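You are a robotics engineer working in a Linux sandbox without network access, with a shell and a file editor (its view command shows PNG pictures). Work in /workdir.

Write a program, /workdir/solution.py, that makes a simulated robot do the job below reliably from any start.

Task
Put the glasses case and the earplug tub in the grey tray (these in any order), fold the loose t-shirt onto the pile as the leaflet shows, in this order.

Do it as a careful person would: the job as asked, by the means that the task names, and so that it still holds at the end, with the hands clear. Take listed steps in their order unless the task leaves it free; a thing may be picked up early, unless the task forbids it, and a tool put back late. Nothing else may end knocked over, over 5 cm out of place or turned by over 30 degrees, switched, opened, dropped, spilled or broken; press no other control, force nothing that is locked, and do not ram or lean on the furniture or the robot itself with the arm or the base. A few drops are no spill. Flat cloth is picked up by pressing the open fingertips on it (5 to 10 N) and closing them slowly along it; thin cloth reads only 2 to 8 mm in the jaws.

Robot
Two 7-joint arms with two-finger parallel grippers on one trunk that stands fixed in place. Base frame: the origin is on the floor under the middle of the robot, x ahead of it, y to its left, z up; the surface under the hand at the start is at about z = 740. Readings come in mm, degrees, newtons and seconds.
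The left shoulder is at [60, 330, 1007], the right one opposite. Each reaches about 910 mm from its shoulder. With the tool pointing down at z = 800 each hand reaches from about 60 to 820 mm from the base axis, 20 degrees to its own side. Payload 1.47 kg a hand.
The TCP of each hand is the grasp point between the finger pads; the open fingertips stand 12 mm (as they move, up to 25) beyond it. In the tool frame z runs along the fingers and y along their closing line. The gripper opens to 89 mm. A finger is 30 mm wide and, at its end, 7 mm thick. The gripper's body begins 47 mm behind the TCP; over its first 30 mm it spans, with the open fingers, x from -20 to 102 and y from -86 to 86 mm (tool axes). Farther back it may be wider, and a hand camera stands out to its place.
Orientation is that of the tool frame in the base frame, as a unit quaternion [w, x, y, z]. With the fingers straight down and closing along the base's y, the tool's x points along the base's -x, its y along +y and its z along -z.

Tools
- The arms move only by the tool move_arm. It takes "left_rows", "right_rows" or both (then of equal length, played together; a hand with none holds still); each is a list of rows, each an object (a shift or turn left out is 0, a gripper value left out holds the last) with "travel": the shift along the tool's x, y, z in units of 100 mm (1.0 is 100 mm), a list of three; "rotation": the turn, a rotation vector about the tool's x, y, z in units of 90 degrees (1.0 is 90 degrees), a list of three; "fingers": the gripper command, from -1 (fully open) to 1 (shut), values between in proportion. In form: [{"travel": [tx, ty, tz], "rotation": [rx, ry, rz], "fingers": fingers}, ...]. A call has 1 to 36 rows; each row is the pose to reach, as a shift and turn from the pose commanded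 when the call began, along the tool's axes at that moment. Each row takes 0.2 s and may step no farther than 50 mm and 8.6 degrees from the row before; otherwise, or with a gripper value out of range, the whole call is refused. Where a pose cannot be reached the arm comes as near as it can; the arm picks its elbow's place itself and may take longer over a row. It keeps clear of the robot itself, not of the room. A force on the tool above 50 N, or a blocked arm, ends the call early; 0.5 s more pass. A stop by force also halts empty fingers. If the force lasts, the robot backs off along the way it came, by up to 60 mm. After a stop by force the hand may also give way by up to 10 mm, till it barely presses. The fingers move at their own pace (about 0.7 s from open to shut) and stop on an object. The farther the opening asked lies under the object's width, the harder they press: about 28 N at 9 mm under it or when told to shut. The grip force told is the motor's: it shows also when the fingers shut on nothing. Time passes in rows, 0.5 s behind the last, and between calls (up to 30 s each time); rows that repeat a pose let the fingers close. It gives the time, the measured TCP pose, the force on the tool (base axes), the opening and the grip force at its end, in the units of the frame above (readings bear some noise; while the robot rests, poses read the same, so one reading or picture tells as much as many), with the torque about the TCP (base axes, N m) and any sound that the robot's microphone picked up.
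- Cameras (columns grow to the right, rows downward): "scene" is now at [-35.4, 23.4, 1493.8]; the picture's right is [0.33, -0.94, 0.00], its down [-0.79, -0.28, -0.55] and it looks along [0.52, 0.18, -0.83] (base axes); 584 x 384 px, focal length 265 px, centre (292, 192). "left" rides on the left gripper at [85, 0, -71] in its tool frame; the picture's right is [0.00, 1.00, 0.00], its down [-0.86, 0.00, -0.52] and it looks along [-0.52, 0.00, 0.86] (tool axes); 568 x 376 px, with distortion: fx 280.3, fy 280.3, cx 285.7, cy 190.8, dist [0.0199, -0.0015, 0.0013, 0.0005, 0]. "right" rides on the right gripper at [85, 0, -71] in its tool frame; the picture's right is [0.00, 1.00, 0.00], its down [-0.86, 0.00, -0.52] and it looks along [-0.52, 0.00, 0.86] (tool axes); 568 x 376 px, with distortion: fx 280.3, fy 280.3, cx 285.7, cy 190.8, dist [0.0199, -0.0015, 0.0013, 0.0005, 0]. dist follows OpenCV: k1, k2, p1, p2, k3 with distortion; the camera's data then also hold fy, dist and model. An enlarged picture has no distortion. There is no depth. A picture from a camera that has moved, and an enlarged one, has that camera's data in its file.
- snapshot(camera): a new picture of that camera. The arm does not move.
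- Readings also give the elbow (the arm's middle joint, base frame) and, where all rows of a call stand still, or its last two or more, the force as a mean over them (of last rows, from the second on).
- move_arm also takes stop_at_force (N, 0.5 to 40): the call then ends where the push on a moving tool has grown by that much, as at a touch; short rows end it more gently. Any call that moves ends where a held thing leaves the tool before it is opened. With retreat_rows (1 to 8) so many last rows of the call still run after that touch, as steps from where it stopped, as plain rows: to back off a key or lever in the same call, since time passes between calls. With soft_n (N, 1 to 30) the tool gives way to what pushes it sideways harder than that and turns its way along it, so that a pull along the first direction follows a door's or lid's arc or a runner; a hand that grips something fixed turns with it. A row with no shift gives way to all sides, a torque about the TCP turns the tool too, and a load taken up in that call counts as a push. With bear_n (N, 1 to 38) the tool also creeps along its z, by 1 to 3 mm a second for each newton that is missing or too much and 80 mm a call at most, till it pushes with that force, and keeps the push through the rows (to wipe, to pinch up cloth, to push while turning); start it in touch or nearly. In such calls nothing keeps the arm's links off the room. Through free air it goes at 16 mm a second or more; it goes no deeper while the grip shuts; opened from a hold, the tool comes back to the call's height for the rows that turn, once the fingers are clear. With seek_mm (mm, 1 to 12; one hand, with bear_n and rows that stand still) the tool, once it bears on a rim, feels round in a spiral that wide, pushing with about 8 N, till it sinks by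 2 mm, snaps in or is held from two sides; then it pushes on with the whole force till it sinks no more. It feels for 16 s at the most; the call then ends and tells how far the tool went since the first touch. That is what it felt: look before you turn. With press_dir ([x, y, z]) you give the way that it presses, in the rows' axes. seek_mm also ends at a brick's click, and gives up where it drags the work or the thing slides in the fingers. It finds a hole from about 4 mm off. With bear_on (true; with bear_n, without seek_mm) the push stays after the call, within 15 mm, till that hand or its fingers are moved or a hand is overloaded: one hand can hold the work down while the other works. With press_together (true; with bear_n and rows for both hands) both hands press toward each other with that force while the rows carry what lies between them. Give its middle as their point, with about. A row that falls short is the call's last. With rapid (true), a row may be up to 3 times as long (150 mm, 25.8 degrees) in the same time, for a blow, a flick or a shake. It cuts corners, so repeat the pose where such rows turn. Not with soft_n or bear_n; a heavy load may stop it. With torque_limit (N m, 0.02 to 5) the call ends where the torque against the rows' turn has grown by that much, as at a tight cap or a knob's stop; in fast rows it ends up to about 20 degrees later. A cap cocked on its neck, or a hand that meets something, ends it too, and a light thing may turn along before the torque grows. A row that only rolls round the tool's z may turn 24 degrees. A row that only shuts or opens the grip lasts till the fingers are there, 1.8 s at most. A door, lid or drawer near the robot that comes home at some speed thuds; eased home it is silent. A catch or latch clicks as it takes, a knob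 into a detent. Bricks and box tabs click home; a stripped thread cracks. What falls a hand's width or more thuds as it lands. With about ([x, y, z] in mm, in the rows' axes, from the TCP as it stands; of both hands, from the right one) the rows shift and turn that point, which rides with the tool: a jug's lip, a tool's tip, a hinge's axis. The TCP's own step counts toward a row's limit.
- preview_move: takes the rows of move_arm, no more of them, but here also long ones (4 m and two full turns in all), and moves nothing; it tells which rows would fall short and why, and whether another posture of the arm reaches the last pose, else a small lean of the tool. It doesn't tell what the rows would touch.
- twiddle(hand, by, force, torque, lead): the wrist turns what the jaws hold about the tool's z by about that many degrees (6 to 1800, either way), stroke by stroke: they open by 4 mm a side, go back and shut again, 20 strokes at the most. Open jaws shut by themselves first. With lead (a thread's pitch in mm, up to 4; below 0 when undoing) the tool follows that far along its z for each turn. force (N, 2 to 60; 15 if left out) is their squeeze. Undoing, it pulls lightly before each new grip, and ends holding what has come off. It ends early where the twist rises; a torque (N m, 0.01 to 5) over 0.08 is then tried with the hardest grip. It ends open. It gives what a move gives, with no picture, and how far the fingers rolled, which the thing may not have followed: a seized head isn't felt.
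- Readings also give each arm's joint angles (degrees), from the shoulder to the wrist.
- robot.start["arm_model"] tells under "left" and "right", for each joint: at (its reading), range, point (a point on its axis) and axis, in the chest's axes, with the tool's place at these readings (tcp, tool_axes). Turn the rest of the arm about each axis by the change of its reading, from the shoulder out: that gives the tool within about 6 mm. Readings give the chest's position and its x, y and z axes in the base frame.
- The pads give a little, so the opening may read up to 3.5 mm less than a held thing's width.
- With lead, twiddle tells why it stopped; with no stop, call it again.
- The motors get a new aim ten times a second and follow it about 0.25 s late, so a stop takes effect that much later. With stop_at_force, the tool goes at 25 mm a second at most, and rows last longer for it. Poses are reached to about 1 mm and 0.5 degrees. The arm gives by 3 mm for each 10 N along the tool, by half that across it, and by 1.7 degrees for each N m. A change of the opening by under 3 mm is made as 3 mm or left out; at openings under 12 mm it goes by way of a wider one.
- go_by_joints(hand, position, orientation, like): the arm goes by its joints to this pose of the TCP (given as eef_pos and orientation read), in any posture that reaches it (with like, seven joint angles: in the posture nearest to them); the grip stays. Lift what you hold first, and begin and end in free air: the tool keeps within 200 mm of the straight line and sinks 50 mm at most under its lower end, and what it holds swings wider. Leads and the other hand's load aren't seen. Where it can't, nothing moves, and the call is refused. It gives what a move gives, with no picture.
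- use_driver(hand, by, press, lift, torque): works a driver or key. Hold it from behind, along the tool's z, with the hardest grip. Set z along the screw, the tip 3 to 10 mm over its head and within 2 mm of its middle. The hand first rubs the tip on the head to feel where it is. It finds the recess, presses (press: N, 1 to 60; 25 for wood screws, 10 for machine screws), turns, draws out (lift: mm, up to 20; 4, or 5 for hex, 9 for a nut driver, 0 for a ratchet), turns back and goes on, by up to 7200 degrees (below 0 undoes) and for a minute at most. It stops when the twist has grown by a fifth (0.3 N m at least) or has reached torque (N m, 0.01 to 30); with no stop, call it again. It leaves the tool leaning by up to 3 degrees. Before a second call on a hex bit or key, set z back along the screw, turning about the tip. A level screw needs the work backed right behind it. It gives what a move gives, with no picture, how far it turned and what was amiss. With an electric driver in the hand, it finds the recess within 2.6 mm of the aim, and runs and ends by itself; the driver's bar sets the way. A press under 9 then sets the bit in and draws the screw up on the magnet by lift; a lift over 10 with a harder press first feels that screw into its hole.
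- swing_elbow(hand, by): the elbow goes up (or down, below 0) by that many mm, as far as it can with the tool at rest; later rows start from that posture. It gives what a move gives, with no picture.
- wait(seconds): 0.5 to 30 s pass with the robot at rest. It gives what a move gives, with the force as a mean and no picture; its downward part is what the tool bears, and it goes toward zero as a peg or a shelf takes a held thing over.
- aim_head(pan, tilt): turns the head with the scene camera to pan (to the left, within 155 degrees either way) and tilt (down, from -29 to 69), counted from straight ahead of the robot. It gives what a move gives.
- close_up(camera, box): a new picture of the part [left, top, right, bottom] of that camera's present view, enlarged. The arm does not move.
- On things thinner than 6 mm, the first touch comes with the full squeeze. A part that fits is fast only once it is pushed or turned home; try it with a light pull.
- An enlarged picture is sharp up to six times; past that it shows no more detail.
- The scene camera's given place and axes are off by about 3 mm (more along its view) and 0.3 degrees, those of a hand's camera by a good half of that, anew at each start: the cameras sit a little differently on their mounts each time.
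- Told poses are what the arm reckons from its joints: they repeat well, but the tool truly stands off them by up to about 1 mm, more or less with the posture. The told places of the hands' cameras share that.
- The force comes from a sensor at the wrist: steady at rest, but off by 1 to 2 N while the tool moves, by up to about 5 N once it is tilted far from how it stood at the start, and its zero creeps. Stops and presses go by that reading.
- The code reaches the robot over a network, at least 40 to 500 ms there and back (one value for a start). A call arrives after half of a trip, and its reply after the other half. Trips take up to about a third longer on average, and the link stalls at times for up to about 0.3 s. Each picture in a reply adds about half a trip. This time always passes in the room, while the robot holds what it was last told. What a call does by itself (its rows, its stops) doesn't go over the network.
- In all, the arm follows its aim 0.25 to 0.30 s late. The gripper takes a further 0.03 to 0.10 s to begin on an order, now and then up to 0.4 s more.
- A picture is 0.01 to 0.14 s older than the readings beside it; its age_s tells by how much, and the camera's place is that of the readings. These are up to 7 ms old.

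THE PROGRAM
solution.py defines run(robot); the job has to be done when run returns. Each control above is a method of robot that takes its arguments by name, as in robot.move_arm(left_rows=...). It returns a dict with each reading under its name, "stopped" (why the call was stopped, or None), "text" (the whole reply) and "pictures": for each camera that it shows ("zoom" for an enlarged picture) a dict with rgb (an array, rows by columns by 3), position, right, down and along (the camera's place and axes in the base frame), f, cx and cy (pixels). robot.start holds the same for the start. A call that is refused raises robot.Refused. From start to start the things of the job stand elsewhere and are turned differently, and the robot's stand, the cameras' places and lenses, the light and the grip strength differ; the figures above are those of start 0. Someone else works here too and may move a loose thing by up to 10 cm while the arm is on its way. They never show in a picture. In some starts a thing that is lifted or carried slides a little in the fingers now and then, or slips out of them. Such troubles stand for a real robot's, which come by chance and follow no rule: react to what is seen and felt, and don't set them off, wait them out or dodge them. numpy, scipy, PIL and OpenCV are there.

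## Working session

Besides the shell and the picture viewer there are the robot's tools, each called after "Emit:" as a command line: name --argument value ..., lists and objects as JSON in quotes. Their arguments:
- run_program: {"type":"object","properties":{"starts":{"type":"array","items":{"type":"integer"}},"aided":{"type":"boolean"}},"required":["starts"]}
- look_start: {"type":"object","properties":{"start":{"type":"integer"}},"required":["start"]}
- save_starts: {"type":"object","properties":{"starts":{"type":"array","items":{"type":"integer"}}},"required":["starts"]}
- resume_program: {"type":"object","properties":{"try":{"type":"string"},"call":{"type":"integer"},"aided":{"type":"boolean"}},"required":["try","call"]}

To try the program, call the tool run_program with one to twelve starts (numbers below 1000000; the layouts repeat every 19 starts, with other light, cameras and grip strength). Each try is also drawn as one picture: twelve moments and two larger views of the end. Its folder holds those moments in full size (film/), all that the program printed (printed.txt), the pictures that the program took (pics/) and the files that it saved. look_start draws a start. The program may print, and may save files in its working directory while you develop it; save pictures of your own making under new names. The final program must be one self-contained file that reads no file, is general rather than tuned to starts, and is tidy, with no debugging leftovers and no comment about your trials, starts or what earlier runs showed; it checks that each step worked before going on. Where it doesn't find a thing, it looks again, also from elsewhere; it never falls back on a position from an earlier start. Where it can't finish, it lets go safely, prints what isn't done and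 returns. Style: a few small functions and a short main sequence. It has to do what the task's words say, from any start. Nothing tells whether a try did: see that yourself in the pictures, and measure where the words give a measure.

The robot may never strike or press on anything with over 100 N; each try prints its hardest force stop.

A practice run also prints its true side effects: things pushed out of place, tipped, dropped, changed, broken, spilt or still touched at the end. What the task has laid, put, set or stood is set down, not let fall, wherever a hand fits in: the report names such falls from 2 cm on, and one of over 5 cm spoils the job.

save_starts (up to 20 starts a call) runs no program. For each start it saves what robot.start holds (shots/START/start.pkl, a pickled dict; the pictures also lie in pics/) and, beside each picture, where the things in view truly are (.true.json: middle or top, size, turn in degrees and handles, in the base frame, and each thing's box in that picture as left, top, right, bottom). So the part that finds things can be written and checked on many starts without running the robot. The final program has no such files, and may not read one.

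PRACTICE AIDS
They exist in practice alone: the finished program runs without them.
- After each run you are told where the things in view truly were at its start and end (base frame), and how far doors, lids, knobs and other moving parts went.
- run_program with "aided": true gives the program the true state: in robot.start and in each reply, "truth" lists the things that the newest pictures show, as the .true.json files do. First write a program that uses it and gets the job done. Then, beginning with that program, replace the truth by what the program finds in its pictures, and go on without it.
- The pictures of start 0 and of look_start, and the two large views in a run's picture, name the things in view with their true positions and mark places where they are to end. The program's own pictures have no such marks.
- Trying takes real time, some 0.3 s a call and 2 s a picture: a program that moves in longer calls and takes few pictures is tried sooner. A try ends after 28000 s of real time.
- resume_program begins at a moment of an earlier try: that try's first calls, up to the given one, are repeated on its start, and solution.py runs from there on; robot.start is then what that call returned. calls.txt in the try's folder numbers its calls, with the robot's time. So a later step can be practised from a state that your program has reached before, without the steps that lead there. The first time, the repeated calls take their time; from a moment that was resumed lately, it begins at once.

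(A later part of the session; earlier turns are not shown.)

```bash
cd /workdir; ls; ls dev dev/src; wc -l dev/src/*; ls -d */ | head -50
```

```text
dev
pics
runs
shots
solution.py
start0
dev:
build.py
cache_scans.py
clean.py
collar.py
cshow.py
cstrips.py
czooms.py
exp.py
faces.py
fake.py
hand.py
hemoff.py
hires.py
kin.py
lg.py
lib0.py
packets.py
packets2.py
pats.py
pics.py
relief.py
rs.sh
scans.py
skew.py
solution_041.py
src
src_027
src_028
src_029
src_030
src_037
src_038
src_039
src_040
src_041
src_042
stages.py
strips.py
t_bow.py
t_cal.py
t_face.py
t_final.py
t_flat.py
t_flat2.py
t_flaws.py
t_gates.py
t_ink.py
t_neck.py
t_neck2.py
t_stand.py
t_vis.py
tops.py
trails.py
variants.py
vis.py
widths.py
zooms.py

dev/src:
a_head.py
b_vision.py
c_motion.py
d_tray.py
e_shirt.py
z_dev.py
   52 dev/src/a_head.py
  314 dev/src/b_vision.py
  189 dev/src/c_motion.py
   95 dev/src/d_tray.py
  370 dev/src/e_shirt.py
   76 dev/src/z_dev.py
 1096 total
dev/
pics/
runs/
shots/
start0/
```

```bash
cd /workdir; cat dev/src/e_shirt.py
```

```text
# ---------------------------------------------------------------- handling cloth

HALF_WIDTH = PILE_WIDTH / 2
FOLDS = {LEFT: 132.0, RIGHT: 126.0}  # half the strip's width at the shoulders and at the hem; it spreads later on
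GATHERED = 18.0  # how much cloth a pinch takes in from either side
HEM_GRIP = 94.0  # from the collar's tips to where the fingers set the hem down
PACKET_GRIP = 99.0  # from the collar's tips to where the fingers take the folded shirt
HANGING = 276.0  # the length of the folded shirt below the fingers
LATEST_ATTEMPT, LATEST_SPREAD = 1750, 2100  # seconds after which no new attempt or spreading is begun


def drape(length, height, friction=0.35):
    """How far from under the hand the end of a cloth lies that trails over the table from that height."""
    hanging = np.linspace(0, length - 1, 400)
    pull = friction * (length - hanging)
    return np.interp(height, np.hypot(pull, hanging) - pull, length - hanging + pull * np.arcsinh(hanging / pull))


def bench_of(pile):
    """Frame at the near right corner of the folding place: left of the pile and not too near the shoulders."""
    x, y = pile.at((-5 - PILE_LENGTH / 2, HALF_WIDTH))
    x = np.clip(x, 300, 355)
    return Frame(np.array([x, np.clip(y, 295 - x, 100)]), 0)


def survey(arms, pile):
    """Parks the hands; returns an enlarged scene picture of the folding place and the shirt's mask in it."""
    def find(scene):
        picture = arms.zoom(scene, pile, (-220, 420), (HALF_WIDTH, 1080))
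        mask = cloth_mask(picture, pile)
        return (picture, mask) if area(mask) > 15000 else None

    return search(arms, find, "loose shirt")


def over(hand, point, z, heading):
    """An aim at a point of the table; far out it leans, and only so that both fingertips stay level."""
    out = outward(hand, point)
    free = np.interp(np.linalg.norm(point - SHOULDERS[hand][:2]), (698, 700, 760, 810), (180, 55, 40, 15))
    heading = np.clip(heading, out - free, out + free)
    return in_reach(hand, aim(point, z, heading), nearest_turn(heading, out, 180), margin=4)


def look_closely(arms, pile, spots):
    """Holds each hand over its (point, heading); returns the cloth that its camera sees around that point."""
    if len(spots) > 1 and np.linalg.norm(spots[LEFT][0] - spots[RIGHT][0]) < 155:
        raise Setback("the cloth is too narrow for both hands")
    low = {hand: over(hand, point, TABLE_Z, heading) for hand, (point, heading) in spots.items()}
    arms.move({hand: low[hand] + np.r_[leaned(low[hand][4:]).apply([0, 0, 130])[0], 0, 0, 0] for hand in spots})
    return {hand: cloth_mask(arms.look(hand), pile, point) for hand, (point, _) in spots.items()}


def pinch(arms, spots, opening=42, z=TABLE_Z):
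    """Presses the open fingertips on the cloth at each hand's (point, heading) and closes them slowly."""
    low = {hand: over(hand, point, z + 9, heading) for hand, (point, heading) in spots.items()}
    arms.openings.update(dict.fromkeys(spots, opening))
    arms.move({hand: low[hand] + 60 * UP for hand in spots}, low)
    arms.fingers(spots, opening, rows=7, bear_n=8)
    arms.fingers(spots, 0, rows=3)


def let_go(arms, away, slide=18):
    """Opens the hands and lifts each off the cloth, a little toward its direction so that the pinched edge falls flat."""
    arms.fingers(away, 40)
    arms.move({hand: arms.aims[hand] + [*(slide * unit(away[hand])), 35, 0, 0, 0] for hand in away}, step=15)
    arms.rise(away, TABLE_Z + 150)


def side_by_side(middle, z, heading, span):
    """Aims for both hands on a line from the right one to the left one; their cameras face along it."""
    offset = span / 2 * unit(heading)
    return {LEFT: aim(middle + offset, z, heading), RIGHT: aim(middle - offset, z, heading)}


def gather(arms, grips, inward, opening):
    """Holds the cloth down with one finger at each grip, and sweeps all layers of its end up to there with the other."""
    way, heading = unit(inward), nearest_turn(inward + 90, 0, 180)
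    low = {hand: aim(grips[hand] - opening / 2 * way, TABLE_Z + 16, heading, 12 * way) for hand in HANDS}
    arms.openings.update(dict.fromkeys(HANDS, opening))
    arms.move({hand: low[hand] + 60 * UP for hand in HANDS}, low)
    arms.fingers(HANDS, opening, rows=8, bear_n=8)
    arms.fingers(HANDS, 0, rows=10, shift=opening / 2 * way, bear_n=8)


def comb_out(arms, direction, comb, height):
    """Lets go of an end that was laid in a direction, and strokes what was gathered there on with the rear fingers."""
    way = unit(direction)
    arms.fingers(HANDS, 40, rows=3, shift=20 * way)
    arms.move(*[{hand: arms.aims[hand] + [*(on * way), up, 0, 0, 0] for hand in HANDS}
                for on, up in ((comb, height), (comb + 10, 50))], step=12)
    arms.rise(HANDS, TABLE_Z + 150)


def put_down(arms, pile):
    """After a setback: lays what a hand still holds on the folding place, and leaves both hands open."""
    holders = [hand for hand in HANDS if arms.has_cloth(hand)][:1]
    others = [hand for hand in HANDS if hand not in holders]
    try:
        arms.fingers(others, 40)
        arms.rise(others, TABLE_Z + 150)
        arms.move({hand: PARKED[hand] for hand in others})
        for hand in holders:
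            arms.rise([hand], TABLE_Z + 450)
            arms.move(*[{hand: aim(bench_of(pile).at((190, y)), TABLE_Z + h, 20)} for y, h in ((150, 600), (310, 40))])
            let_go(arms, {hand: 90})
    except arms.troubles:
        arms.fingers(HANDS, 40)


# ---------------------------------------------------------------- the leaflet's steps

def trail(arms, pile, tip):
    """Hangs the shirt from a corner and trails it over the table to the left; returns its other end and its length."""
    heading = nearest_turn(tip.angle, outward(LEFT, tip.origin), 180)
    tip = corner(look_closely(arms, pile, {LEFT: (tip.origin, heading)})[LEFT], tip.angle + 180)
    pinch(arms, {LEFT: (tip.at((22, 0)), heading)})
    arms.rise([LEFT], TABLE_Z + 250)
    bench, length, lengths = bench_of(pile), 750, np.arange(350, 800, 5)
    for _ in range(3):
        heights = (length + 50) * np.array([1.04, 0.975, 0.9, 0.775, 0.6, 0.41])
        arms.move(*[{LEFT: aim(bench.at((215, 60 + drape(length + 50, h))), TABLE_Z + h, 0)} for h in heights], step=35)
        end = corner(cloth_mask(arms.look("scene"), pile), -90).origin
        length = np.interp(np.linalg.norm(arms.tip(LEFT)[:2] - end), [drape(n, heights[-1]) for n in lengths], lengths)
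        if np.linalg.norm(end - SHOULDERS[RIGHT][:2]) < 775:
            return end, length
    raise Setback("the trailing end of the shirt is out of reach")


def stretch_out(arms, pile, end, length):
    """Takes the trailing end in the right hand, and lays the shirt down stretched between the hands."""
    tip = corner(look_closely(arms, pile, {RIGHT: (end, 90)})[RIGHT], -90)
    pinch(arms, {RIGHT: (tip.at((22, 0)), 90)})
    arms.rise([RIGHT], TABLE_Z + 120)
    bench, span = bench_of(pile), min(length - 25, 715)
    path = [(400, 590), (480, 570), (480, 510)] + [(525 - drape(500, h), h) for h in (440, 340, 240, 140, 35)]
    arms.move(*[{LEFT: drawn_in(LEFT, aim(bench.at((x, 50 + span)), TABLE_Z + h, -90)),
                 RIGHT: drawn_in(RIGHT, aim(bench.at((x, 50)), TABLE_Z + h, 90))} for x, h in path], step=40)
    let_go(arms, {LEFT: 120, RIGHT: 180})


def next_corner(mask, count):
    """The corner to take the shirt up by: first a near one, then far ones, and the right end for a change."""
    far = far_corner(mask)
    if count % 3 and np.linalg.norm(far.origin - SHOULDERS[LEFT][:2]) < 845:
        return far
    return corner(mask, -100 if count else 145)


def spread_out(arms, pile, count):
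    """Stretches the shirt out until its collar and one side lie open; returns its frame and whether it lies face up."""
    mask = survey(arms, pile)[1]
    while arms.clock() < LATEST_SPREAD:
        stretch_out(arms, pile, *trail(arms, pile, next_corner(mask, count)))
        picture, mask = survey(arms, pile)
        shirt, count = find_shirt(mask, 0.65), count + 1
        if shirt is not None:
            return shirt, is_face_up(picture, mask, shirt)
    raise Setback("the shirt does not spread out")


def abreast(bench, span, left, right):
    """Aims for both hands, span apart along the table's edge, each given as (ahead of the bench, height, lean)."""
    return {hand: drawn_in(hand, aim(bench.at((x, y)), TABLE_Z + h, 90, (lean, 0)))
            for hand, (x, h, lean), y in ((LEFT, left, 690), (RIGHT, right, 690 - span))}


def turn_over(arms, pile, shirt):
    """Hangs the shirt from its far shoulder and hem corner, and lays it on its other face with that side folded in."""
    bench, heading = bench_of(pile), shirt.angle + 180
    seen = look_closely(arms, pile, {LEFT: (shirt.at((49, 142)), heading), RIGHT: (shirt.at(HEM - 35), heading)})
    neck = np.clip(shirt.local(corner(seen[LEFT], heading).origin)[1], NECK[1] - 20, NECK[1] + 20)
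    grips = {LEFT: shirt.at(edge_point(seen[LEFT], shirt, neck + 66) + (20, 0)),
             RIGHT: corner(seen[RIGHT], shirt.angle + 35).at((22, 0))}
    pinch(arms, {hand: (grips[hand], heading) for hand in HANDS}, opening=2 * GATHERED)
    arms.move({LEFT: aim(bench.at((340, 620)), TABLE_Z + 210, 65), RIGHT: aim(bench.at((140, 90)), TABLE_Z + 230, 90)})
    shoulder = [(400, 540, 35), (545, 525, 45), (535, 490, 45), (465, 455, 40), (400, 375, 35), (320, 330, 30),
                (200, 230, 25), (110, 130, 25), (65, 50, 25), (55, 20, 25), (30, 13, 25)]
    hem = [(400, 610, 25), (545, 595, 30), (535, 560, 30), (465, 525, 30), (400, 445, 25), (320, 400, 20),
           (200, 300, 15), (105, 200, 5), (40, 110, 0), (68, 65, -10), (132, 20, -20)]
    span = np.clip(np.linalg.norm(grips[LEFT] - grips[RIGHT]) + 20, 590, 630)  # taut, or the fold would bow out
    arms.move(*[abreast(bench, span + 6 * (right[1] < 100), left, right) for left, right in zip(shoulder, hem)], step=40)
    let_go(arms, {LEFT: 170, RIGHT: 0}, 28)


def lay_face_down(arms, pile, shirt, face_up):
    """Step 1, with the near side of step 2: returns the shirt's frame and mask."""
    for _ in range(4):
        turn_over(arms, pile, shirt)
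        mask, face_up = survey(arms, pile)[1], not face_up
        shirt = find_shirt(mask, 0.88)
        if shirt is not None and not face_up:
            return shirt, mask
        shirt = shirt or find_rumpled_shirt(mask, Frame(bench_of(pile).at((145, 740)), -86))
        if shirt is None:
            break
    raise Setback("the shirt does not lie flat")


def fold_far_side(arms, pile, shirt, mask):
    """Step 2: takes the far side by the sleeve and the hem's corner and folds it in, to the width of the pile."""
    along, across = shirt.local(GRID[mask]).T
    stations = np.arange(100, min(660, along.max()), 50)
    near_side = np.polyfit(stations, [across[np.abs(along - v) < 20].min(initial=0) for v in stations], 1)
    heading, sleeve = shirt.angle + 180, (SHOULDER + SLEEVE) / 2 - (8, 9)
    seen = look_closely(arms, pile, {LEFT: (shirt.at(sleeve), heading), RIGHT: (shirt.at(HEM), heading)})
    grips = {LEFT: edge_point(seen[LEFT], shirt, sleeve[1]) + (20, 0),
             RIGHT: shirt.local(corner(seen[RIGHT], shirt.angle + 35).origin) - (20, 12)}
    pinch(arms, {hand: (shirt.at(grips[hand]), heading) for hand in HANDS}, opening=2 * GATHERED)

    def swung(hand, out, up):
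        v, u = grips[hand] + (-17 if hand == LEFT else 7, -GATHERED)
        fold = FOLDS[hand] + np.clip(FOLDS[hand] + np.polyval(near_side, v), -40, 12)
        flap = u - fold - (28 if hand == LEFT else 10)
        return aim(shirt.at((v, fold + out * flap)), TABLE_Z + 16 + up * flap, heading, (10 * (1 - out), 0))

    arms.move(*[{hand: swung(hand, *point) for hand in HANDS}
                for point in ((0.95, 0.45), (0.5, 0.8), (-0.1, 0.9), (-0.6, 0.6), (-0.8, 0.15), (-1, 0))], step=25)
    let_go(arms, dict.fromkeys(HANDS, 180))


def measure_strip(arms, pile):
    """Checks that the shirt lies as a straight strip of the pile's width; returns its frame and mask."""
    mask = survey(arms, pile)[1]
    strip, long, wide = bounding_box(mask)
    if abs(long - HEM[0]) > 40 or abs(wide - PILE_WIDTH + 6) > 35 or area(mask) < 0.86 * long * wide:
        raise Setback(f"the shirt, {long:.0f} by {wide:.0f}, is not a straight strip")
    return Frame(strip.origin, nearest_turn(strip.angle, -90, 90)), mask


def find_collar(picture, pile, toward):
    """Frame at the collar of a strip that is being drawn toward a point, and its width at the shoulders."""
    cloth = GRID[cloth_mask(picture, pile)]
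    if len(cloth) < 2000:
        raise Setback("no cloth where the collar should be")
    shoulders = cloth[cloth[:, 1] > cloth[:, 1].max() - 90, 0]
    collar = np.array([(shoulders.min() + shoulders.max()) / 2, cloth[:, 1].max()])
    return Frame(collar, bearing(toward - collar)), np.ptp(shoulders)


def fold_hem(arms, pile):
    """Step 3: draws the strip within reach of both hands and lays its hem up to the collar; returns frame and width."""
    strip, mask = measure_strip(arms, pile)
    heading, sides = strip.angle + 90, {LEFT: 1, RIGHT: -1}
    seen = look_closely(arms, pile, {hand: (end_point(mask, strip, sides[hand]), heading) for hand in HANDS})
    grips = {hand: end_point(seen[hand], strip, sides[hand]) - 34 * unit(strip.angle) for hand in HANDS}
    gather(arms, grips, strip.angle + 180, 48)
    span = np.linalg.norm(grips[LEFT] - grips[RIGHT]) + 8
    slant = 0.7 * np.clip(bearing(grips[LEFT] - grips[RIGHT]) - heading, -6, 6)  # keeps both sides equally taut
    goal = np.array([np.clip(pile.origin[0] - 15, 441, 520), 285])
    arms.move(side_by_side((grips[LEFT] + grips[RIGHT]) / 2, TABLE_Z + 90, heading + slant, span),
              *[side_by_side(goal - (0, v), TABLE_Z + h, slant, span) for v, h in ((585, 220), (335, 310))], step=35)
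    collar, width = find_collar(arms.look(LEFT), pile, goal - (15, 900))
    arms.move(*[side_by_side(collar.at((HEM_GRIP + back, 0)), TABLE_Z + h, collar.angle + 90 + slant, span)
                for back, h in ((170, 265), (85, 165), (45, 80), (30, 34), (0, 25))], step=35)
    comb_out(arms, collar.angle + 180, 50, 10)
    return collar, min(span, width - 50)


def lift_packet(arms, collar, span):
    """Takes the packet by its shoulders and the hem on them, until both hands hold all layers; returns their distance."""
    def held(v, h):
        return side_by_side(collar.at((PACKET_GRIP + v, 0)), TABLE_Z + h, collar.angle + 90, span)

    for _ in range(3):
        gather(arms, {hand: grip[:2] for hand, grip in held(0, 0).items()}, collar.angle, 88)
        arms.move(held(15, 100), held(70, 190), step=25)
        if min(map(arms.width, HANDS)) > 5.3:
            return span
        arms.move(held(15, 100), held(-5, 25), step=25)
        comb_out(arms, collar.angle + 180, 10, 15)
        span -= 14
    raise Setback("the hands do not get hold of all layers")


def lay_on_pile(arms, pile, collar, span):
    """Step 4: lifts the packet and draws it onto the pile over the near end, which turns it over."""
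    arms.go_home()
    span = lift_packet(arms, collar, span) + 6
    arms.move(*[side_by_side(collar.at((v, 0)), TABLE_Z + h, collar.angle + 90, span)
                for v, h in ((190, 265), (280, HANGING + 100))], step=35)
    if min(map(arms.width, HANDS)) < 4.5:
        raise Setback("a shoulder slipped out of the fingers")

    def laying(x, h):
        return side_by_side(pile.at((x - PILE_LENGTH / 2 - 13, 0)), PILE_Z + h, pile.angle + 90, span)

    arms.move(side_by_side(pile.at((-90, 130)), PILE_Z + HANGING + 55, 55, span), laying(-30, HANGING + 45), step=30)
    sinking = [laying(drape(HANGING, h, 0.6) - 25, h) for h in HANGING * np.array([0.85, 0.7, 0.5, 0.3, 0.12])]
    arms.move(laying(-30, HANGING - 25), *sinking, laying(HANGING + 12, 22), step=20)
    comb_out(arms, pile.angle, *COMB)


def scan_pile(arms, pile):
    """Heights and colours on the pile's grid, from four pictures of the right hand's camera."""
    arms.go_home()
    arms.openings[RIGHT], pictures = 89, []
    for spot in ((45, -55), (45, -10), (-45, -10), (-45, -55)):
        arms.move({RIGHT: aim(pile.at(spot), 1165, 90, (0, 17))})
        pictures.append(arms.look(RIGHT))
    return relief(pictures, pile)


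def pat(arms, pile, spot):
    """Presses the shirt on the pile flat at one place."""
    low = over(RIGHT, pile.at(np.clip(spot, (-160, -120), (160, 120))), PILE_Z + 24, 90)
    arms.openings[RIGHT] = 36
    arms.move({RIGHT: low + 60 * UP}, {RIGHT: low})
    arms.fingers([RIGHT], 36, rows=10, bear_n=15)
    arms.rise([RIGHT], PILE_Z + 90)


def smooth_down(arms, pile):
    """Pats down what stands up on the laid shirt, and checks the result."""
    scan = scan_pile(arms, pile)
    for _ in range(4):
        spots = bumps(*scan, 8)
        if not spots or len(flaws(*scan)) > 2:
            break
        for spot in spots:
            pat(arms, pile, spot)
        scan = scan_pile(arms, pile)
    if flaws(*scan):
        raise Setback(", ".join(flaws(*scan)))


def clear_pile(arms, pile):
    """Takes the shirt back to the folding place if it lies on the pile."""
    top = on_the_pile(*scan_pile(arms, pile))
    if area(top) > 20000:
        depth = cv2.distanceTransform(top.astype(np.uint8), cv2.DIST_L2, 5)
        pinch(arms, {RIGHT: (pile.at(PILE_GRID[np.unravel_index(np.argmax(depth), top.shape)]), 90)}, z=PILE_Z + 8)
        put_down(arms, pile)


def fold_shirt(arms, pile):
    """Folds the shirt onto the pile, beginning anew after a setback as long as there is time."""
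    for attempt in range(10):
        try:
            if attempt:
                clear_pile(arms, pile)
            shirt, face_up = spread_out(arms, pile, min(attempt, 1))
            fold_far_side(arms, pile, *lay_face_down(arms, pile, shirt, face_up))
            lay_on_pile(arms, pile, *fold_hem(arms, pile))
            smooth_down(arms, pile)
            return
        except arms.troubles as trouble:
            print(f"Setback with the t-shirt: {trouble}.")
            put_down(arms, pile)
        if arms.clock() > LATEST_ATTEMPT:
            break
    raise Setback("the t-shirt does not lie neatly on the pile")


def run(robot):
    arms = Arms(robot)
    to_do = [f"{TUB.name} into the tray", f"{CASE.name} into the tray", "t-shirt onto the pile"]
    try:
        arms.straighten_up()
        pile = locate_pile(arms)
        for thing in (TUB, CASE):
            stow(arms, thing, pile)
            to_do.pop(0)
        fold_shirt(arms, locate_pile(arms))
        print("Done.")
    except arms.troubles as trouble:
        print(f"Giving up: {trouble}. Not done: {', '.join(to_do)}.")
    with suppress(*arms.troubles):
        arms.go_home()
```

```bash
cd /workdir; cat dev/exp.py; cat dev/variants.py; cat dev/src/z_dev.py; cat dev/build.py
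```

```text
def scan(arms, pile, name):
    _log("  stereo", "pile", _N[0], *pile.origin); r = scan_pile(arms, pile); arms.look("scene"); _log("  flaws", name, flaws(*r)); return r

def stroke(arms, pile, heights, colours):
    points = PILE_GRID[on_the_pile(heights, colours)]
    far = points[:, 0].max() + 3
    shoulders = points[points[:, 0] > far - 70, 1]
    middle = (shoulders.min() + shoulders.max()) / 2
    arms.openings.update(dict.fromkeys(HANDS, 12))
    if "its collar is creased" in flaws(heights, colours):
        _log("  comb again")
        arms.move(*[side_by_side(pile.at((x, middle)), PILE_Z + h, pile.angle + 90, 170) for x, h in ((60, 100), (60, 50))])
        arms.move(*[side_by_side(pile.at((x, middle)), PILE_Z + h, pile.angle + 90, 170) for x, h in ((80, 22), (200, 18), (210, 60))], step=12)
    else:
        _log("  stroke", far, middle)
        arms.move(*[side_by_side(pile.at((far - 42, middle)), PILE_Z + h, pile.angle + 90, 196) for h in (100, 22)])
        arms.fingers(HANDS, 12, rows=10, bear_n=PRESS)
        arms.fingers(HANDS, 12, rows=6, shift=24 * unit(pile.angle), bear_n=PRESS)
    arms.rise(HANDS, PILE_Z + 100)

def smooth_down(arms, pile):
    r = scan(arms, pile, "laid")
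    stroke(arms, pile, *r)
    r = scan(arms, pile, "stroked")

def fold_shirt(arms, pile):
    shirt, face_up = spread_out(arms, pile, 0)
    fold_far_side(arms, pile, *lay_face_down(arms, pile, shirt, face_up))
    collar, span = fold_hem(arms, pile)
    arms.go_home(); _log("  packet", _N[0], collar, span); arms.move({LEFT: aim(collar.at((150, -60)), 1100, 0, (17, 0))}); arms.look(LEFT)
    lay_on_pile(arms, pile, collar, span)
    smooth_down(arms, pile)

_real_run = run
def run(robot):
    if MODE != "restart": return _real_run(robot)
    arms = Arms(robot); arms.straighten_up(); pile = locate_pile(arms)
    first = True
    while arms.clock() < 430:
        try:
            lay_face_down(arms, pile, *spread_out(arms, pile, 0 if first else 1)); _log("  FLAT", arms.clock())
        except arms.troubles as e:
            _log("  SETBACK", e); put_down(arms, pile)
        first = False


V=dict(LATEST_SPREAD=470,HEM_GRIP=94,PACKET_GRIP=99,HANGING=276,COMB=(60,14),MODE="lay",PRESS=4)
G1=dict(HEM_GRIP=112,PACKET_GRIP=112,HANGING=272); G2=dict(HEM_GRIP=124,PACKET_GRIP=120,HANGING=270); G3=dict(HEM_GRIP=134,PACKET_GRIP=127,HANGING=268)
def C(a,b,p): return dict(COMB=(a,b),PRESS=p)
RS=dict(MODE="restart")
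VARIANTS={0:G1|C(75,14,3),1:G1|C(95,5,6),2:G2|C(85,14,6),3:G2|C(105,5,3),4:G3|C(90,14,3),5:G2|C(95,10,5),6:RS,10:G2|C(105,5,6),11:G1|C(90,10,5),13:G3|C(110,5,5),14:RS,17:G2|C(85,14,4)}


# ================================================================ development harness
import pickle as _pk, time as _tm, traceback as _tb, functools as _ft
np.set_printoptions(precision=0, suppress=True, linewidth=200)
_T0 = _tm.time(); _N = [0]; _S = {}
def _log(*a):
    with open("log.txt", "a") as f: print(*a, file=f)
def _truth(a):
    t = a.get("truth") or []
    t = t.get("things", []) if isinstance(t, dict) else t
    for x in t:
        if "own_corners" in x: _log("      truth", {k: v for k, v in x.items() if k in ("own_corners", "neck", "top_z", "middle", "size")})
class _Proxy:
    def __init__(s, robot): s.r = robot; s.start = robot.start; s.Refused = robot.Refused
    def __getattr__(s, name):
        f = getattr(s.r, name)
        def call(**kw):
            a = f(**kw); _N[0] += 1
            line = f"   {_N[0]} {name} "
            if "left_eef_pos" in a and name not in ("snapshot", "close_up", "aim_head"):
                n = len(kw.get("left_rows") or kw.get("right_rows") or [])
                line += f"n{n} t={a['t']} rt={_tm.time()-_T0:.0f} "
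                for h in HANDS:
                    if h + "_rows" in kw or kw.get("hand") == h:
                        line += f"|{h[0]} {np.array(a[h+'_eef_pos'])} F{np.array(a[h+'_force'])} w{a[h+'_gripper_width']} J{np.array(a[h+'_joint angles'])} "
                odd = [l for l in a["text"].split("\n") if not l.startswith(("t:", "left_", "right_", "chest", "head", "left joints allow", "right joints allow", "truth"))]
                line += f" {a['stopped'] or ''} " + (("NOTE " + " ".join(odd)[:220]) if odd else "")
            else: line += str(kw.get("camera", ""))
            _log(line)
            if name == "close_up" or kw.get("camera") == "scene": _truth(a)
            return a
        return call
def _short(v):
    if isinstance(v, Frame): return f"F({np.round(v.origin)},{v.angle:.1f})"
    if isinstance(v, Thing): return v.name
    if isinstance(v, np.ndarray): return str(np.round(v)) if v.size < 8 else ""
    if isinstance(v, (tuple, list)): return "(" + ",".join(filter(None, map(_short, v))) + ")"
    if isinstance(v, dict): return "" if "rgb" in v else "{" + ",".join(f"{k}:{_short(x)}" for k, x in v.items()) + "}"
    if isinstance(v, (float, int, np.floating)): return f"{v:.2f}"
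    return "None" if v is None else ""
def _wrap(name, step):
    f = globals()[name]
    @_ft.wraps(f)
    def g(*a, **k):
        if step:
            _log(f"> {name} @{_N[0]} " + " ".join(filter(None, map(_short, a))))
            _S[f"{name}@{_N[0]}"] = dict(aims={h: v.tolist() for h, v in a[0].aims.items()}, openings={h: float(v) for h, v in a[0].openings.items()},
                                         frames=[(x.origin.tolist(), float(x.angle)) for x in a if isinstance(x, Frame)])
            _pk.dump(_S, open("steps.pkl", "wb"))
        r = f(*a, **k)
        if r is not None or not step: _log(f"  = {name} {_short(r)}")
        return r
    globals()[name] = g
for _n in STEPS.split():
    if _n in globals(): _wrap(_n, True)
for _n in VALUES.split():
    if _n in globals(): _wrap(_n, False)
_run = run
def run(robot):
    p = _Proxy(robot)
    n = RESUME["start"] if RESUME else min(IDS, key=lambda k: np.linalg.norm(np.subtract(IDS[k], robot.start["right_eef_pos"])))
    V.update(VARIANTS.get(n, {})); globals().update(V); _log("start", n, V)
    try:
        if RESUME:
            _N[0] = RESUME["call"]; arms = Arms(p); arms.reading = p.wait(seconds=0.5)
            arms.aims = {h: np.array(v) for h, v in RESUME["aims"].items()}; arms.openings = dict(RESUME["openings"])
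            pile = Frame(np.array(RESUME["pile"][0]), RESUME["pile"][1])
            exec(RESUME["code"], globals(), dict(arms=arms, pile=pile))
        else: _run(p)
    except Exception as e:
        _log(_tb.format_exc()); print("EXC", repr(e)[:200])
    try:
        a = p.snapshot(camera="scene"); _truth(a)
    except Exception: pass
    print("rt", round(_tm.time() - _T0), "calls", _N[0])
"""build.py final | dev [extra.py] | resume TRY step@call 'code' [extra.py]"""
import sys,glob,pickle
src=''.join(open(f).read() for f in sorted(glob.glob('/workdir/dev/src/[a-y]_*.py')))
mode=sys.argv[1]
if mode!='final':
    resume=None; extra=sys.argv[2:] 
    if mode=='resume':
        S=pickle.load(open(f'/workdir/runs/{sys.argv[2]}/steps.pkl','rb')); s=S[sys.argv[3]]
        resume=dict(call=int(sys.argv[3].split('@')[1]),aims=s['aims'],openings=s['openings'],pile=s['frames'][0],code=sys.argv[4],start=int(sys.argv[2].split('start')[1])); extra=sys.argv[5:]
    for e in extra: src+='\n\n'+open(e).read()
    import json; ids={n:pickle.load(open(f'/workdir/shots/{n}/start.pkl','rb'))['right_eef_pos'] for n in range(19)}
    ids={n:[float(x) for x in v] for n,v in ids.items()}
    src+=open('/workdir/dev/variants.py').read()
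    src+=f'''
IDS={ids!r}
RESUME={resume!r}
STEPS="locate_pile stow pick_up set_down trail stretch_out free_hem turn_over spread_face_down fold_far_side fold_hem lay_on_pile measure_strip fold_shirt smooth_down clear_pile put_down"
VALUES="find_pile fit_tray find_thing find_shirt is_face_up tauten"
'''+open('/workdir/dev/src/z_dev.py').read()
open('/workdir/solution.py','w').write(src); compile(src,'s','exec'); print(len(src.splitlines()),'lines')
```

```bash
cd /workdir; cat dev/src/b_vision.py
```

```text
# ---------------------------------------------------------------- seeing

CELL = 2.0
GRID = np.stack(np.meshgrid(np.arange(60, 1160, CELL), np.arange(-700, 1200, CELL), indexing="ij"), -1)
PILE_GRID = np.stack(np.meshgrid(np.arange(-240, 240, CELL), np.arange(-200, 200, CELL), indexing="ij"), -1)


def project(picture, points):
    """Pixel positions of points in the base frame."""
    rays = points - picture["position"]
    depth = np.maximum(rays @ picture["along"], 1.0)
    x = np.clip(rays @ picture["right"] / depth, -2, 2)
    y = np.clip(rays @ picture["down"] / depth, -2, 2)
    k1, k2, p1, p2, k3 = picture.get("dist", np.zeros(5))
    r2 = x * x + y * y
    radial = 1 + r2 * (k1 + r2 * (k2 + r2 * k3))
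    x, y = x * radial + 2 * p1 * x * y + p2 * (r2 + 2 * x * x), y * radial + p1 * (r2 + 2 * y * y) + 2 * p2 * x * y
    return np.stack([picture["cx"] + picture["f"] * x, picture["cy"] + picture.get("fy", picture["f"]) * y], -1)


def from_above(picture, z):
    """The picture's colours on the table grid, as if all lay at height z; black where it doesn't see."""
    pixels = project(picture, np.dstack([GRID, np.full(GRID.shape[:2], z)])).astype(np.float32) - 0.5
    smooth = cv2.GaussianBlur(picture["rgb"].astype(np.float32), (0, 0), 0.7)
    return np.moveaxis(cv2.remap(smooth, pixels, None, cv2.INTER_LINEAR), -1, 0)


def sample(values, points):
    """The values of a map on the table grid at these points."""
    return map_coordinates(values, ((points - GRID[0, 0]) / CELL).T, order=1, mode="nearest", output=float)


def is_orange(r, g, b):
    return (r > 40) & (g < 0.72 * r) & (b < 0.56 * r)


def is_blue(r, g, b):
    return (b > 35) & (r < 0.62 * b) & (g < 0.9 * b)


def is_green(r, g, b):
    return (g > 35) & (r < 0.78 * g) & (b < 0.82 * g)


def is_dark_grey(r, g, b):
    bright, dim = np.maximum.reduce([r, g, b]), np.minimum.reduce([r, g, b])
    grey = (bright > 0) & (dim > 0.65 * bright)
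    return grey & (g < 0.74 * np.median(g[grey])) if grey.any() else grey


def within(frame, along, across):
    """Mask of a rectangle in a frame, given by its two ranges."""
    a, b = np.moveaxis(frame.local(GRID), -1, 0)
    return (a > along[0]) & (a < along[1]) & (b > across[0]) & (b < across[1])


def near(point, radius):
    return np.linalg.norm(GRID - point, axis=-1) < radius


def disc(size):
    return cv2.getStructuringElement(cv2.MORPH_ELLIPSE, (int(size / CELL) | 1,) * 2)


def morph(mask, operation, size):
    return cv2.morphologyEx(mask.astype(np.uint8), operation, disc(size)) > 0


def largest(mask):
    """The largest patch of a mask, with its holes filled."""
    count, labels, stats, _ = cv2.connectedComponentsWithStats(mask.astype(np.uint8))
    if count < 2:
        return mask
    return binary_fill_holes(labels == 1 + np.argmax(stats[1:, cv2.CC_STAT_AREA]))


def area(mask):
    return mask.sum() * CELL ** 2


def footprint(picture, colour, low, high):
    """Where an upright thing of that colour stands that reaches from height low to height high."""
    return colour(*from_above(picture, low)) & colour(*from_above(picture, high))


def bounding_box(mask):
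    """Frame in the middle of a mask's smallest rectangle, along its long side; and its length and width."""
    middle, (length, width), angle = cv2.minAreaRect(GRID[mask].astype(np.float32))
    if length < width:
        length, width, angle = width, length, angle + 90
    return Frame(np.array(middle), angle), length + CELL, width + CELL


def corner(mask, direction):
    """The mask's outermost corner in a direction, as a frame that points into the mask."""
    points = GRID[mask]
    if len(points) < 100:
        raise Setback("no cloth where a corner should be")
    height = points @ unit(direction)
    outermost = points[height > height.max() - 1.5]
    tip = outermost[len(outermost) // 2]
    return Frame(tip, bearing(points[np.linalg.norm(points - tip, axis=1) < 50].mean(0) - tip))


def far_corner(mask):
    """The corner on the mask's far side that stands out most from its middle."""
    rays = GRID[mask] - GRID[mask].mean(0)
    rays = rays[rays[:, 0] > 0.5 * rays[:, 0].max()]
    return corner(mask, bearing(rays[np.argmax(np.linalg.norm(rays, axis=1))]))


def trace(*corners, spacing=12):
    """Evenly spaced points along a chain of corners."""
    return np.vstack([np.linspace(p, q, int(np.linalg.norm(np.subtract(q, p)) / spacing) + 1, endpoint=False)
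                      for p, q in zip(corners, corners[1:])])


def fit_outline(mask, outline, guesses):
    """The frame in which an outline lies best on the mask's edge, and the share of it within 12 mm of that."""
    inside = mask.astype(np.uint8)
    depth = cv2.distanceTransform(inside, cv2.DIST_L2, 5) - cv2.distanceTransform(1 - inside, cv2.DIST_L2, 5)
    depth = CELL * (depth - 0.5 * np.sign(depth))

    def gaps(p):
        return sample(depth, Frame(p[:2], p[2]).at(outline))

    def refine(guess):
        p = np.array([*guess.origin, guess.angle])
        for scale in (30, 5):
            result = least_squares(gaps, p, loss="cauchy", f_scale=scale, x_scale=[1, 1, 0.2], max_nfev=40)
            p = result.x
        return result

    best = min(map(refine, guesses), key=lambda result: result.cost)
    return Frame(best.x[:2], best.x[2]), np.mean(np.abs(best.fun) < 12)


def find_pile(picture):
    """Frame in the middle of the pile, pointing to its collar."""
    solid = morph(footprint(picture, is_orange, TABLE_Z + 10, PILE_Z - 3), cv2.MORPH_OPEN, 6)
    solid = binary_fill_holes(morph(solid, cv2.MORPH_CLOSE, 14)).astype(np.float32)
    cover = [cv2.blur(solid, (int((PILE_WIDTH + rim) / CELL), int((PILE_LENGTH + rim) / CELL))) for rim in (-20, 40)]
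    middle = GRID[np.unravel_index(np.argmax(cover[0] - 0.7 * cover[1]), solid.shape)]
    x, y = PILE_LENGTH / 2 - 5, PILE_WIDTH / 2 - 4
    outline = trace((x - 45, y), (-x, y), (-x, -y), (x - 45, -y))
    pile, match = fit_outline(solid > 0, outline, [Frame(middle, angle) for angle in (-12, 0, 12)])
    return pile if match > 0.6 else None


def find_tray(picture, pile):
    """Frame in the middle of the tray, along it and pointing left."""
    def outlined(r, g, b):
        dark = is_dark_grey(r, g, b) | is_green(r, g, b) | is_blue(r, g, b)
        return binary_fill_holes(morph(dark & (GRID[..., 0] > pile.origin[0] - PILE_LENGTH / 2), cv2.MORPH_CLOSE, 8))

    solid = morph(footprint(picture, outlined, TABLE_Z + 2, TRAY_RIM_Z), cv2.MORPH_OPEN, 50)
    count, labels = cv2.connectedComponents(solid.astype(np.uint8))
    for label in range(1, count):
        tray, length, width = bounding_box(labels == label)
        if abs(length - TRAY_LENGTH) < 25 and abs(width - TRAY_WIDTH) < 22:
            return Frame(tray.origin, nearest_turn(tray.angle, 90, 180))
    return None


def fit_tray(picture, tray):
    """The frame near a first estimate in which the picture steps from dark to light all round the tray's rim."""
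    light = np.log(from_above(picture, TRAY_RIM_Z).sum(0) + 10)
    half = np.array([TRAY_LENGTH, TRAY_WIDTH]) / 2 - 2
    rim = trace((1, 1), (-1, 1), (-1, -1), (1, -1), (1, 1), spacing=0.12)

    def contrast(frame):
        outside, inside = (sample(light, frame.at(rim * (half + gap))) for gap in (3, -3))
        return np.clip(outside - inside, 0, 0.4).sum()

    for step in (4, 1):
        shifts = step * np.arange(-5, 6)
        tray = max((Frame(tray.origin + (x, y), tray.angle + turn) for x in shifts for y in shifts
                    for turn in step * np.arange(-1, 1.1, 0.5)), key=contrast)
    return tray


Thing = namedtuple("Thing", "name colour low high length width place")
TUB = Thing("earplug tub", is_green, 26, 34, 50, 50, 84)
CASE = Thing("glasses case", is_blue, 10, 33, 148, 53, -36)


def find_thing(picture, thing, pile):
    """Frame in the middle of a thing, and the height it stands at; its colour shows from low to high above that."""
    for floor in (PILE_Z, TRAY_FLOOR_Z):
        solid = footprint(picture, thing.colour, floor + thing.low, floor + thing.high)
        solid = largest(morph(solid, cv2.MORPH_CLOSE, 14))
        if area(solid) > 0.35 * thing.length * thing.width:
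            place = bounding_box(solid)[0]
            if floor != PILE_Z or np.all(np.abs(pile.local(place.origin)) < [PILE_LENGTH / 2, PILE_WIDTH / 2]):
                return place, floor
    return None, None


def cloth_mask(picture, pile, around=None):
    """The loose shirt on the table, or its part within a hand's breadth of a point."""
    free = (GRID[..., 0] > pile.origin[0] - 215) & ~within(pile, (-215, 235), (-200, PILE_WIDTH / 2 + 8))
    mask = morph(is_orange(*from_above(picture, TABLE_Z + 4)) & free, cv2.MORPH_CLOSE, 8)
    return largest(morph(mask if around is None else mask & near(around, 110), cv2.MORPH_OPEN, 6))


UPPER_EDGE = trace(NECK * (1, -1), (22, -30), (22, 30), NECK, SHOULDER, (3 * SHOULDER + SLEEVE) / 4)
FAR_SIDE = trace((7 * ARMPIT + HEM) / 8, HEM)


def hem_miss(mask, shirt):
    """How far the far corner of the hem lies from where it belongs."""
    return np.linalg.norm(corner(mask, shirt.angle + 35).origin - shirt.at(HEM))


def find_shirt(mask, least_match):
    """Frame at the collar, pointing to the hem, of a shirt whose collar and far side lie flat; else None."""
    guesses = [Frame(corner(mask, angle + 35).origin - Frame(0, angle).at(HEM), angle) for angle in range(-150, -80, 15)]
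    shirt, match = fit_outline(mask, np.vstack([UPPER_EDGE, FAR_SIDE]), guesses)
    collar_miss = np.linalg.norm(fit_outline(mask, UPPER_EDGE, [shirt])[0].origin - shirt.origin)
    return shirt if match > least_match and collar_miss < 30 and hem_miss(mask, shirt) < 70 else None


def find_rumpled_shirt(mask, guess):
    """The same frame from collar and shoulder alone, if the far corner of the hem can still be taken; else None."""
    shirt, match = fit_outline(mask, UPPER_EDGE, [guess])
    return shirt if match > 0.8 and hem_miss(mask, shirt) < 110 else None


def shade(light):
    """How bright each point is beside the cloth around it; the lettering is darker."""
    return light / np.maximum(cv2.morphologyEx(light, cv2.MORPH_CLOSE, np.ones((13, 13))), 1)


def is_face_up(picture, mask, shirt):
    """Whether the print on the chest shows: it is darker than the cloth and, unlike a shadow, greyer."""
    red, _, blue = from_above(picture, TABLE_Z + 4)
    chest, hue = within(shirt, (135, 225), (-70, 95)) & morph(mask, cv2.MORPH_ERODE, 16), red / (blue + 1)
    return area(chest & (shade(red) < 0.82) & (hue < 0.87 * np.median(hue[mask]))) > 100


def end_point(mask, strip, side):
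    """The point on the end of a strip that lies a finger's breadth in from its left (1) or right (-1) side."""
    if area(mask) < 3000:
        raise Setback("no cloth where the end of the shirt should be")
    along, across = strip.local(GRID[mask]).T * [[1], [side]]
    lane = across[along > along.max() - 80].max() - 25
    return strip.at((along[np.abs(across - lane) < 12].max(initial=0), side * lane))


def edge_point(mask, shirt, out):
    """The point on a shirt's upper edge that lies so far out from its middle line, in the shirt's frame."""
    along, across = shirt.local(GRID[mask]).T
    lane = np.abs(across - out) < 4
    if not lane.any():
        raise Setback("no cloth where the shoulder should be")
    return np.array([along[lane].min(), out])


def relief(pictures, pile):
    """Heights above the pile and colours on its grid: at each point the height at which the pictures agree best."""
    def weave(picture):
        light = np.log(picture["rgb"].sum(2, dtype=np.float32) + 30)
        fine = cv2.GaussianBlur(light, (0, 0), 0.6) - cv2.GaussianBlur(light, (0, 0), 4)
        fine /= np.sqrt(cv2.GaussianBlur(fine * fine, (0, 0), 4) + 1e-5)
        return np.dstack([fine, picture["rgb"].astype(np.float32)])

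    images, levels, costs, colours = list(map(weave, pictures)), np.arange(-42, 80, 2.0), [], []
    for level in levels:
        points = np.dstack([pile.at(PILE_GRID), np.full(PILE_GRID.shape[:2], PILE_Z + level)])
        views = np.array([cv2.remap(image, project(picture, points).astype(np.float32) - 0.5, None, cv2.INTER_CUBIC)
                          for picture, image in zip(pictures, images)])
        costs.append(cv2.GaussianBlur(views[..., 0].var(0), (0, 0), 2.5))
        colours.append(np.median(views[..., 1:], 0))
    best = cv2.medianBlur(np.argmin(costs, 0).astype(np.uint8), 7)
    return levels[best], np.moveaxis(np.take_along_axis(np.array(colours), best[None, ..., None], 0)[0], -1, 0)


def on_the_pile(heights, colours):
    """Mask on the pile's grid of the cloth that lies on top of the pile."""
    return largest(morph(is_orange(*colours) & (heights > 7), cv2.MORPH_OPEN, 12))


def bumps(heights, colours, limit):
    """Up to four places where the shirt on the pile stands up from its usual height by more than the limit."""
    top = morph(on_the_pile(heights, colours), cv2.MORPH_ERODE, 12)
    if not top.any():
        return []
    solid = cv2.GaussianBlur(cv2.morphologyEx(heights, cv2.MORPH_OPEN, disc(18)), (0, 0), 2)
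    excess, found = (solid - min(np.median(heights[top]), FOLDED_HEIGHT)) * top, []
    while excess.max() > limit and len(found) < 4:
        found.append(PILE_GRID[np.unravel_index(np.argmax(excess), top.shape)])
        excess[np.linalg.norm(PILE_GRID - found[-1], axis=-1) < 55] = 0
    return found


def flaws(heights, colours):
    """What is amiss with the shirt on the pile, by the leaflet's measures."""
    top, shades = on_the_pile(heights, colours), shade(colours[0])
    ink = (shades < 0.8) & morph(top, cv2.MORPH_ERODE, 40) & (PILE_GRID[..., 0] < 50)
    if area(ink) < 1200:
        return ["its front is not on top"]
    size = np.array([PILE_LENGTH, PILE_WIDTH])
    edges = np.array([PILE_GRID[top].min(0) - 3, PILE_GRID[top].max(0) + 3])
    margins = [np.argmax(view[view.any(1)], axis=1) * CELL for view in (top, top[:, ::-1], top.T)]
    chest = np.median(PILE_GRID[ink], 0)
    neck = np.all(np.abs(PILE_GRID - chest - (112, 0)) < (28, 45), axis=-1)
    tests = {"its edges are not on the pile's": np.abs(edges - [-size / 2, size / 2]).max() > 23,
             "it is not the pile's size": np.abs(edges[1] - edges[0] - size).max() > 23,
             "something sticks out": max(np.median(margin) - margin.min() for margin in margins) > 15,
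             "something stands up": len(bumps(heights, colours, 15)) > 0,
             "its collar is off the middle": abs(chest[1] - edges[:, 1].mean()) > 25,
             "its collar is creased": np.percentile(shades[neck], 8) < 0.83}
    return [flaw for flaw, found in tests.items() if found]
```

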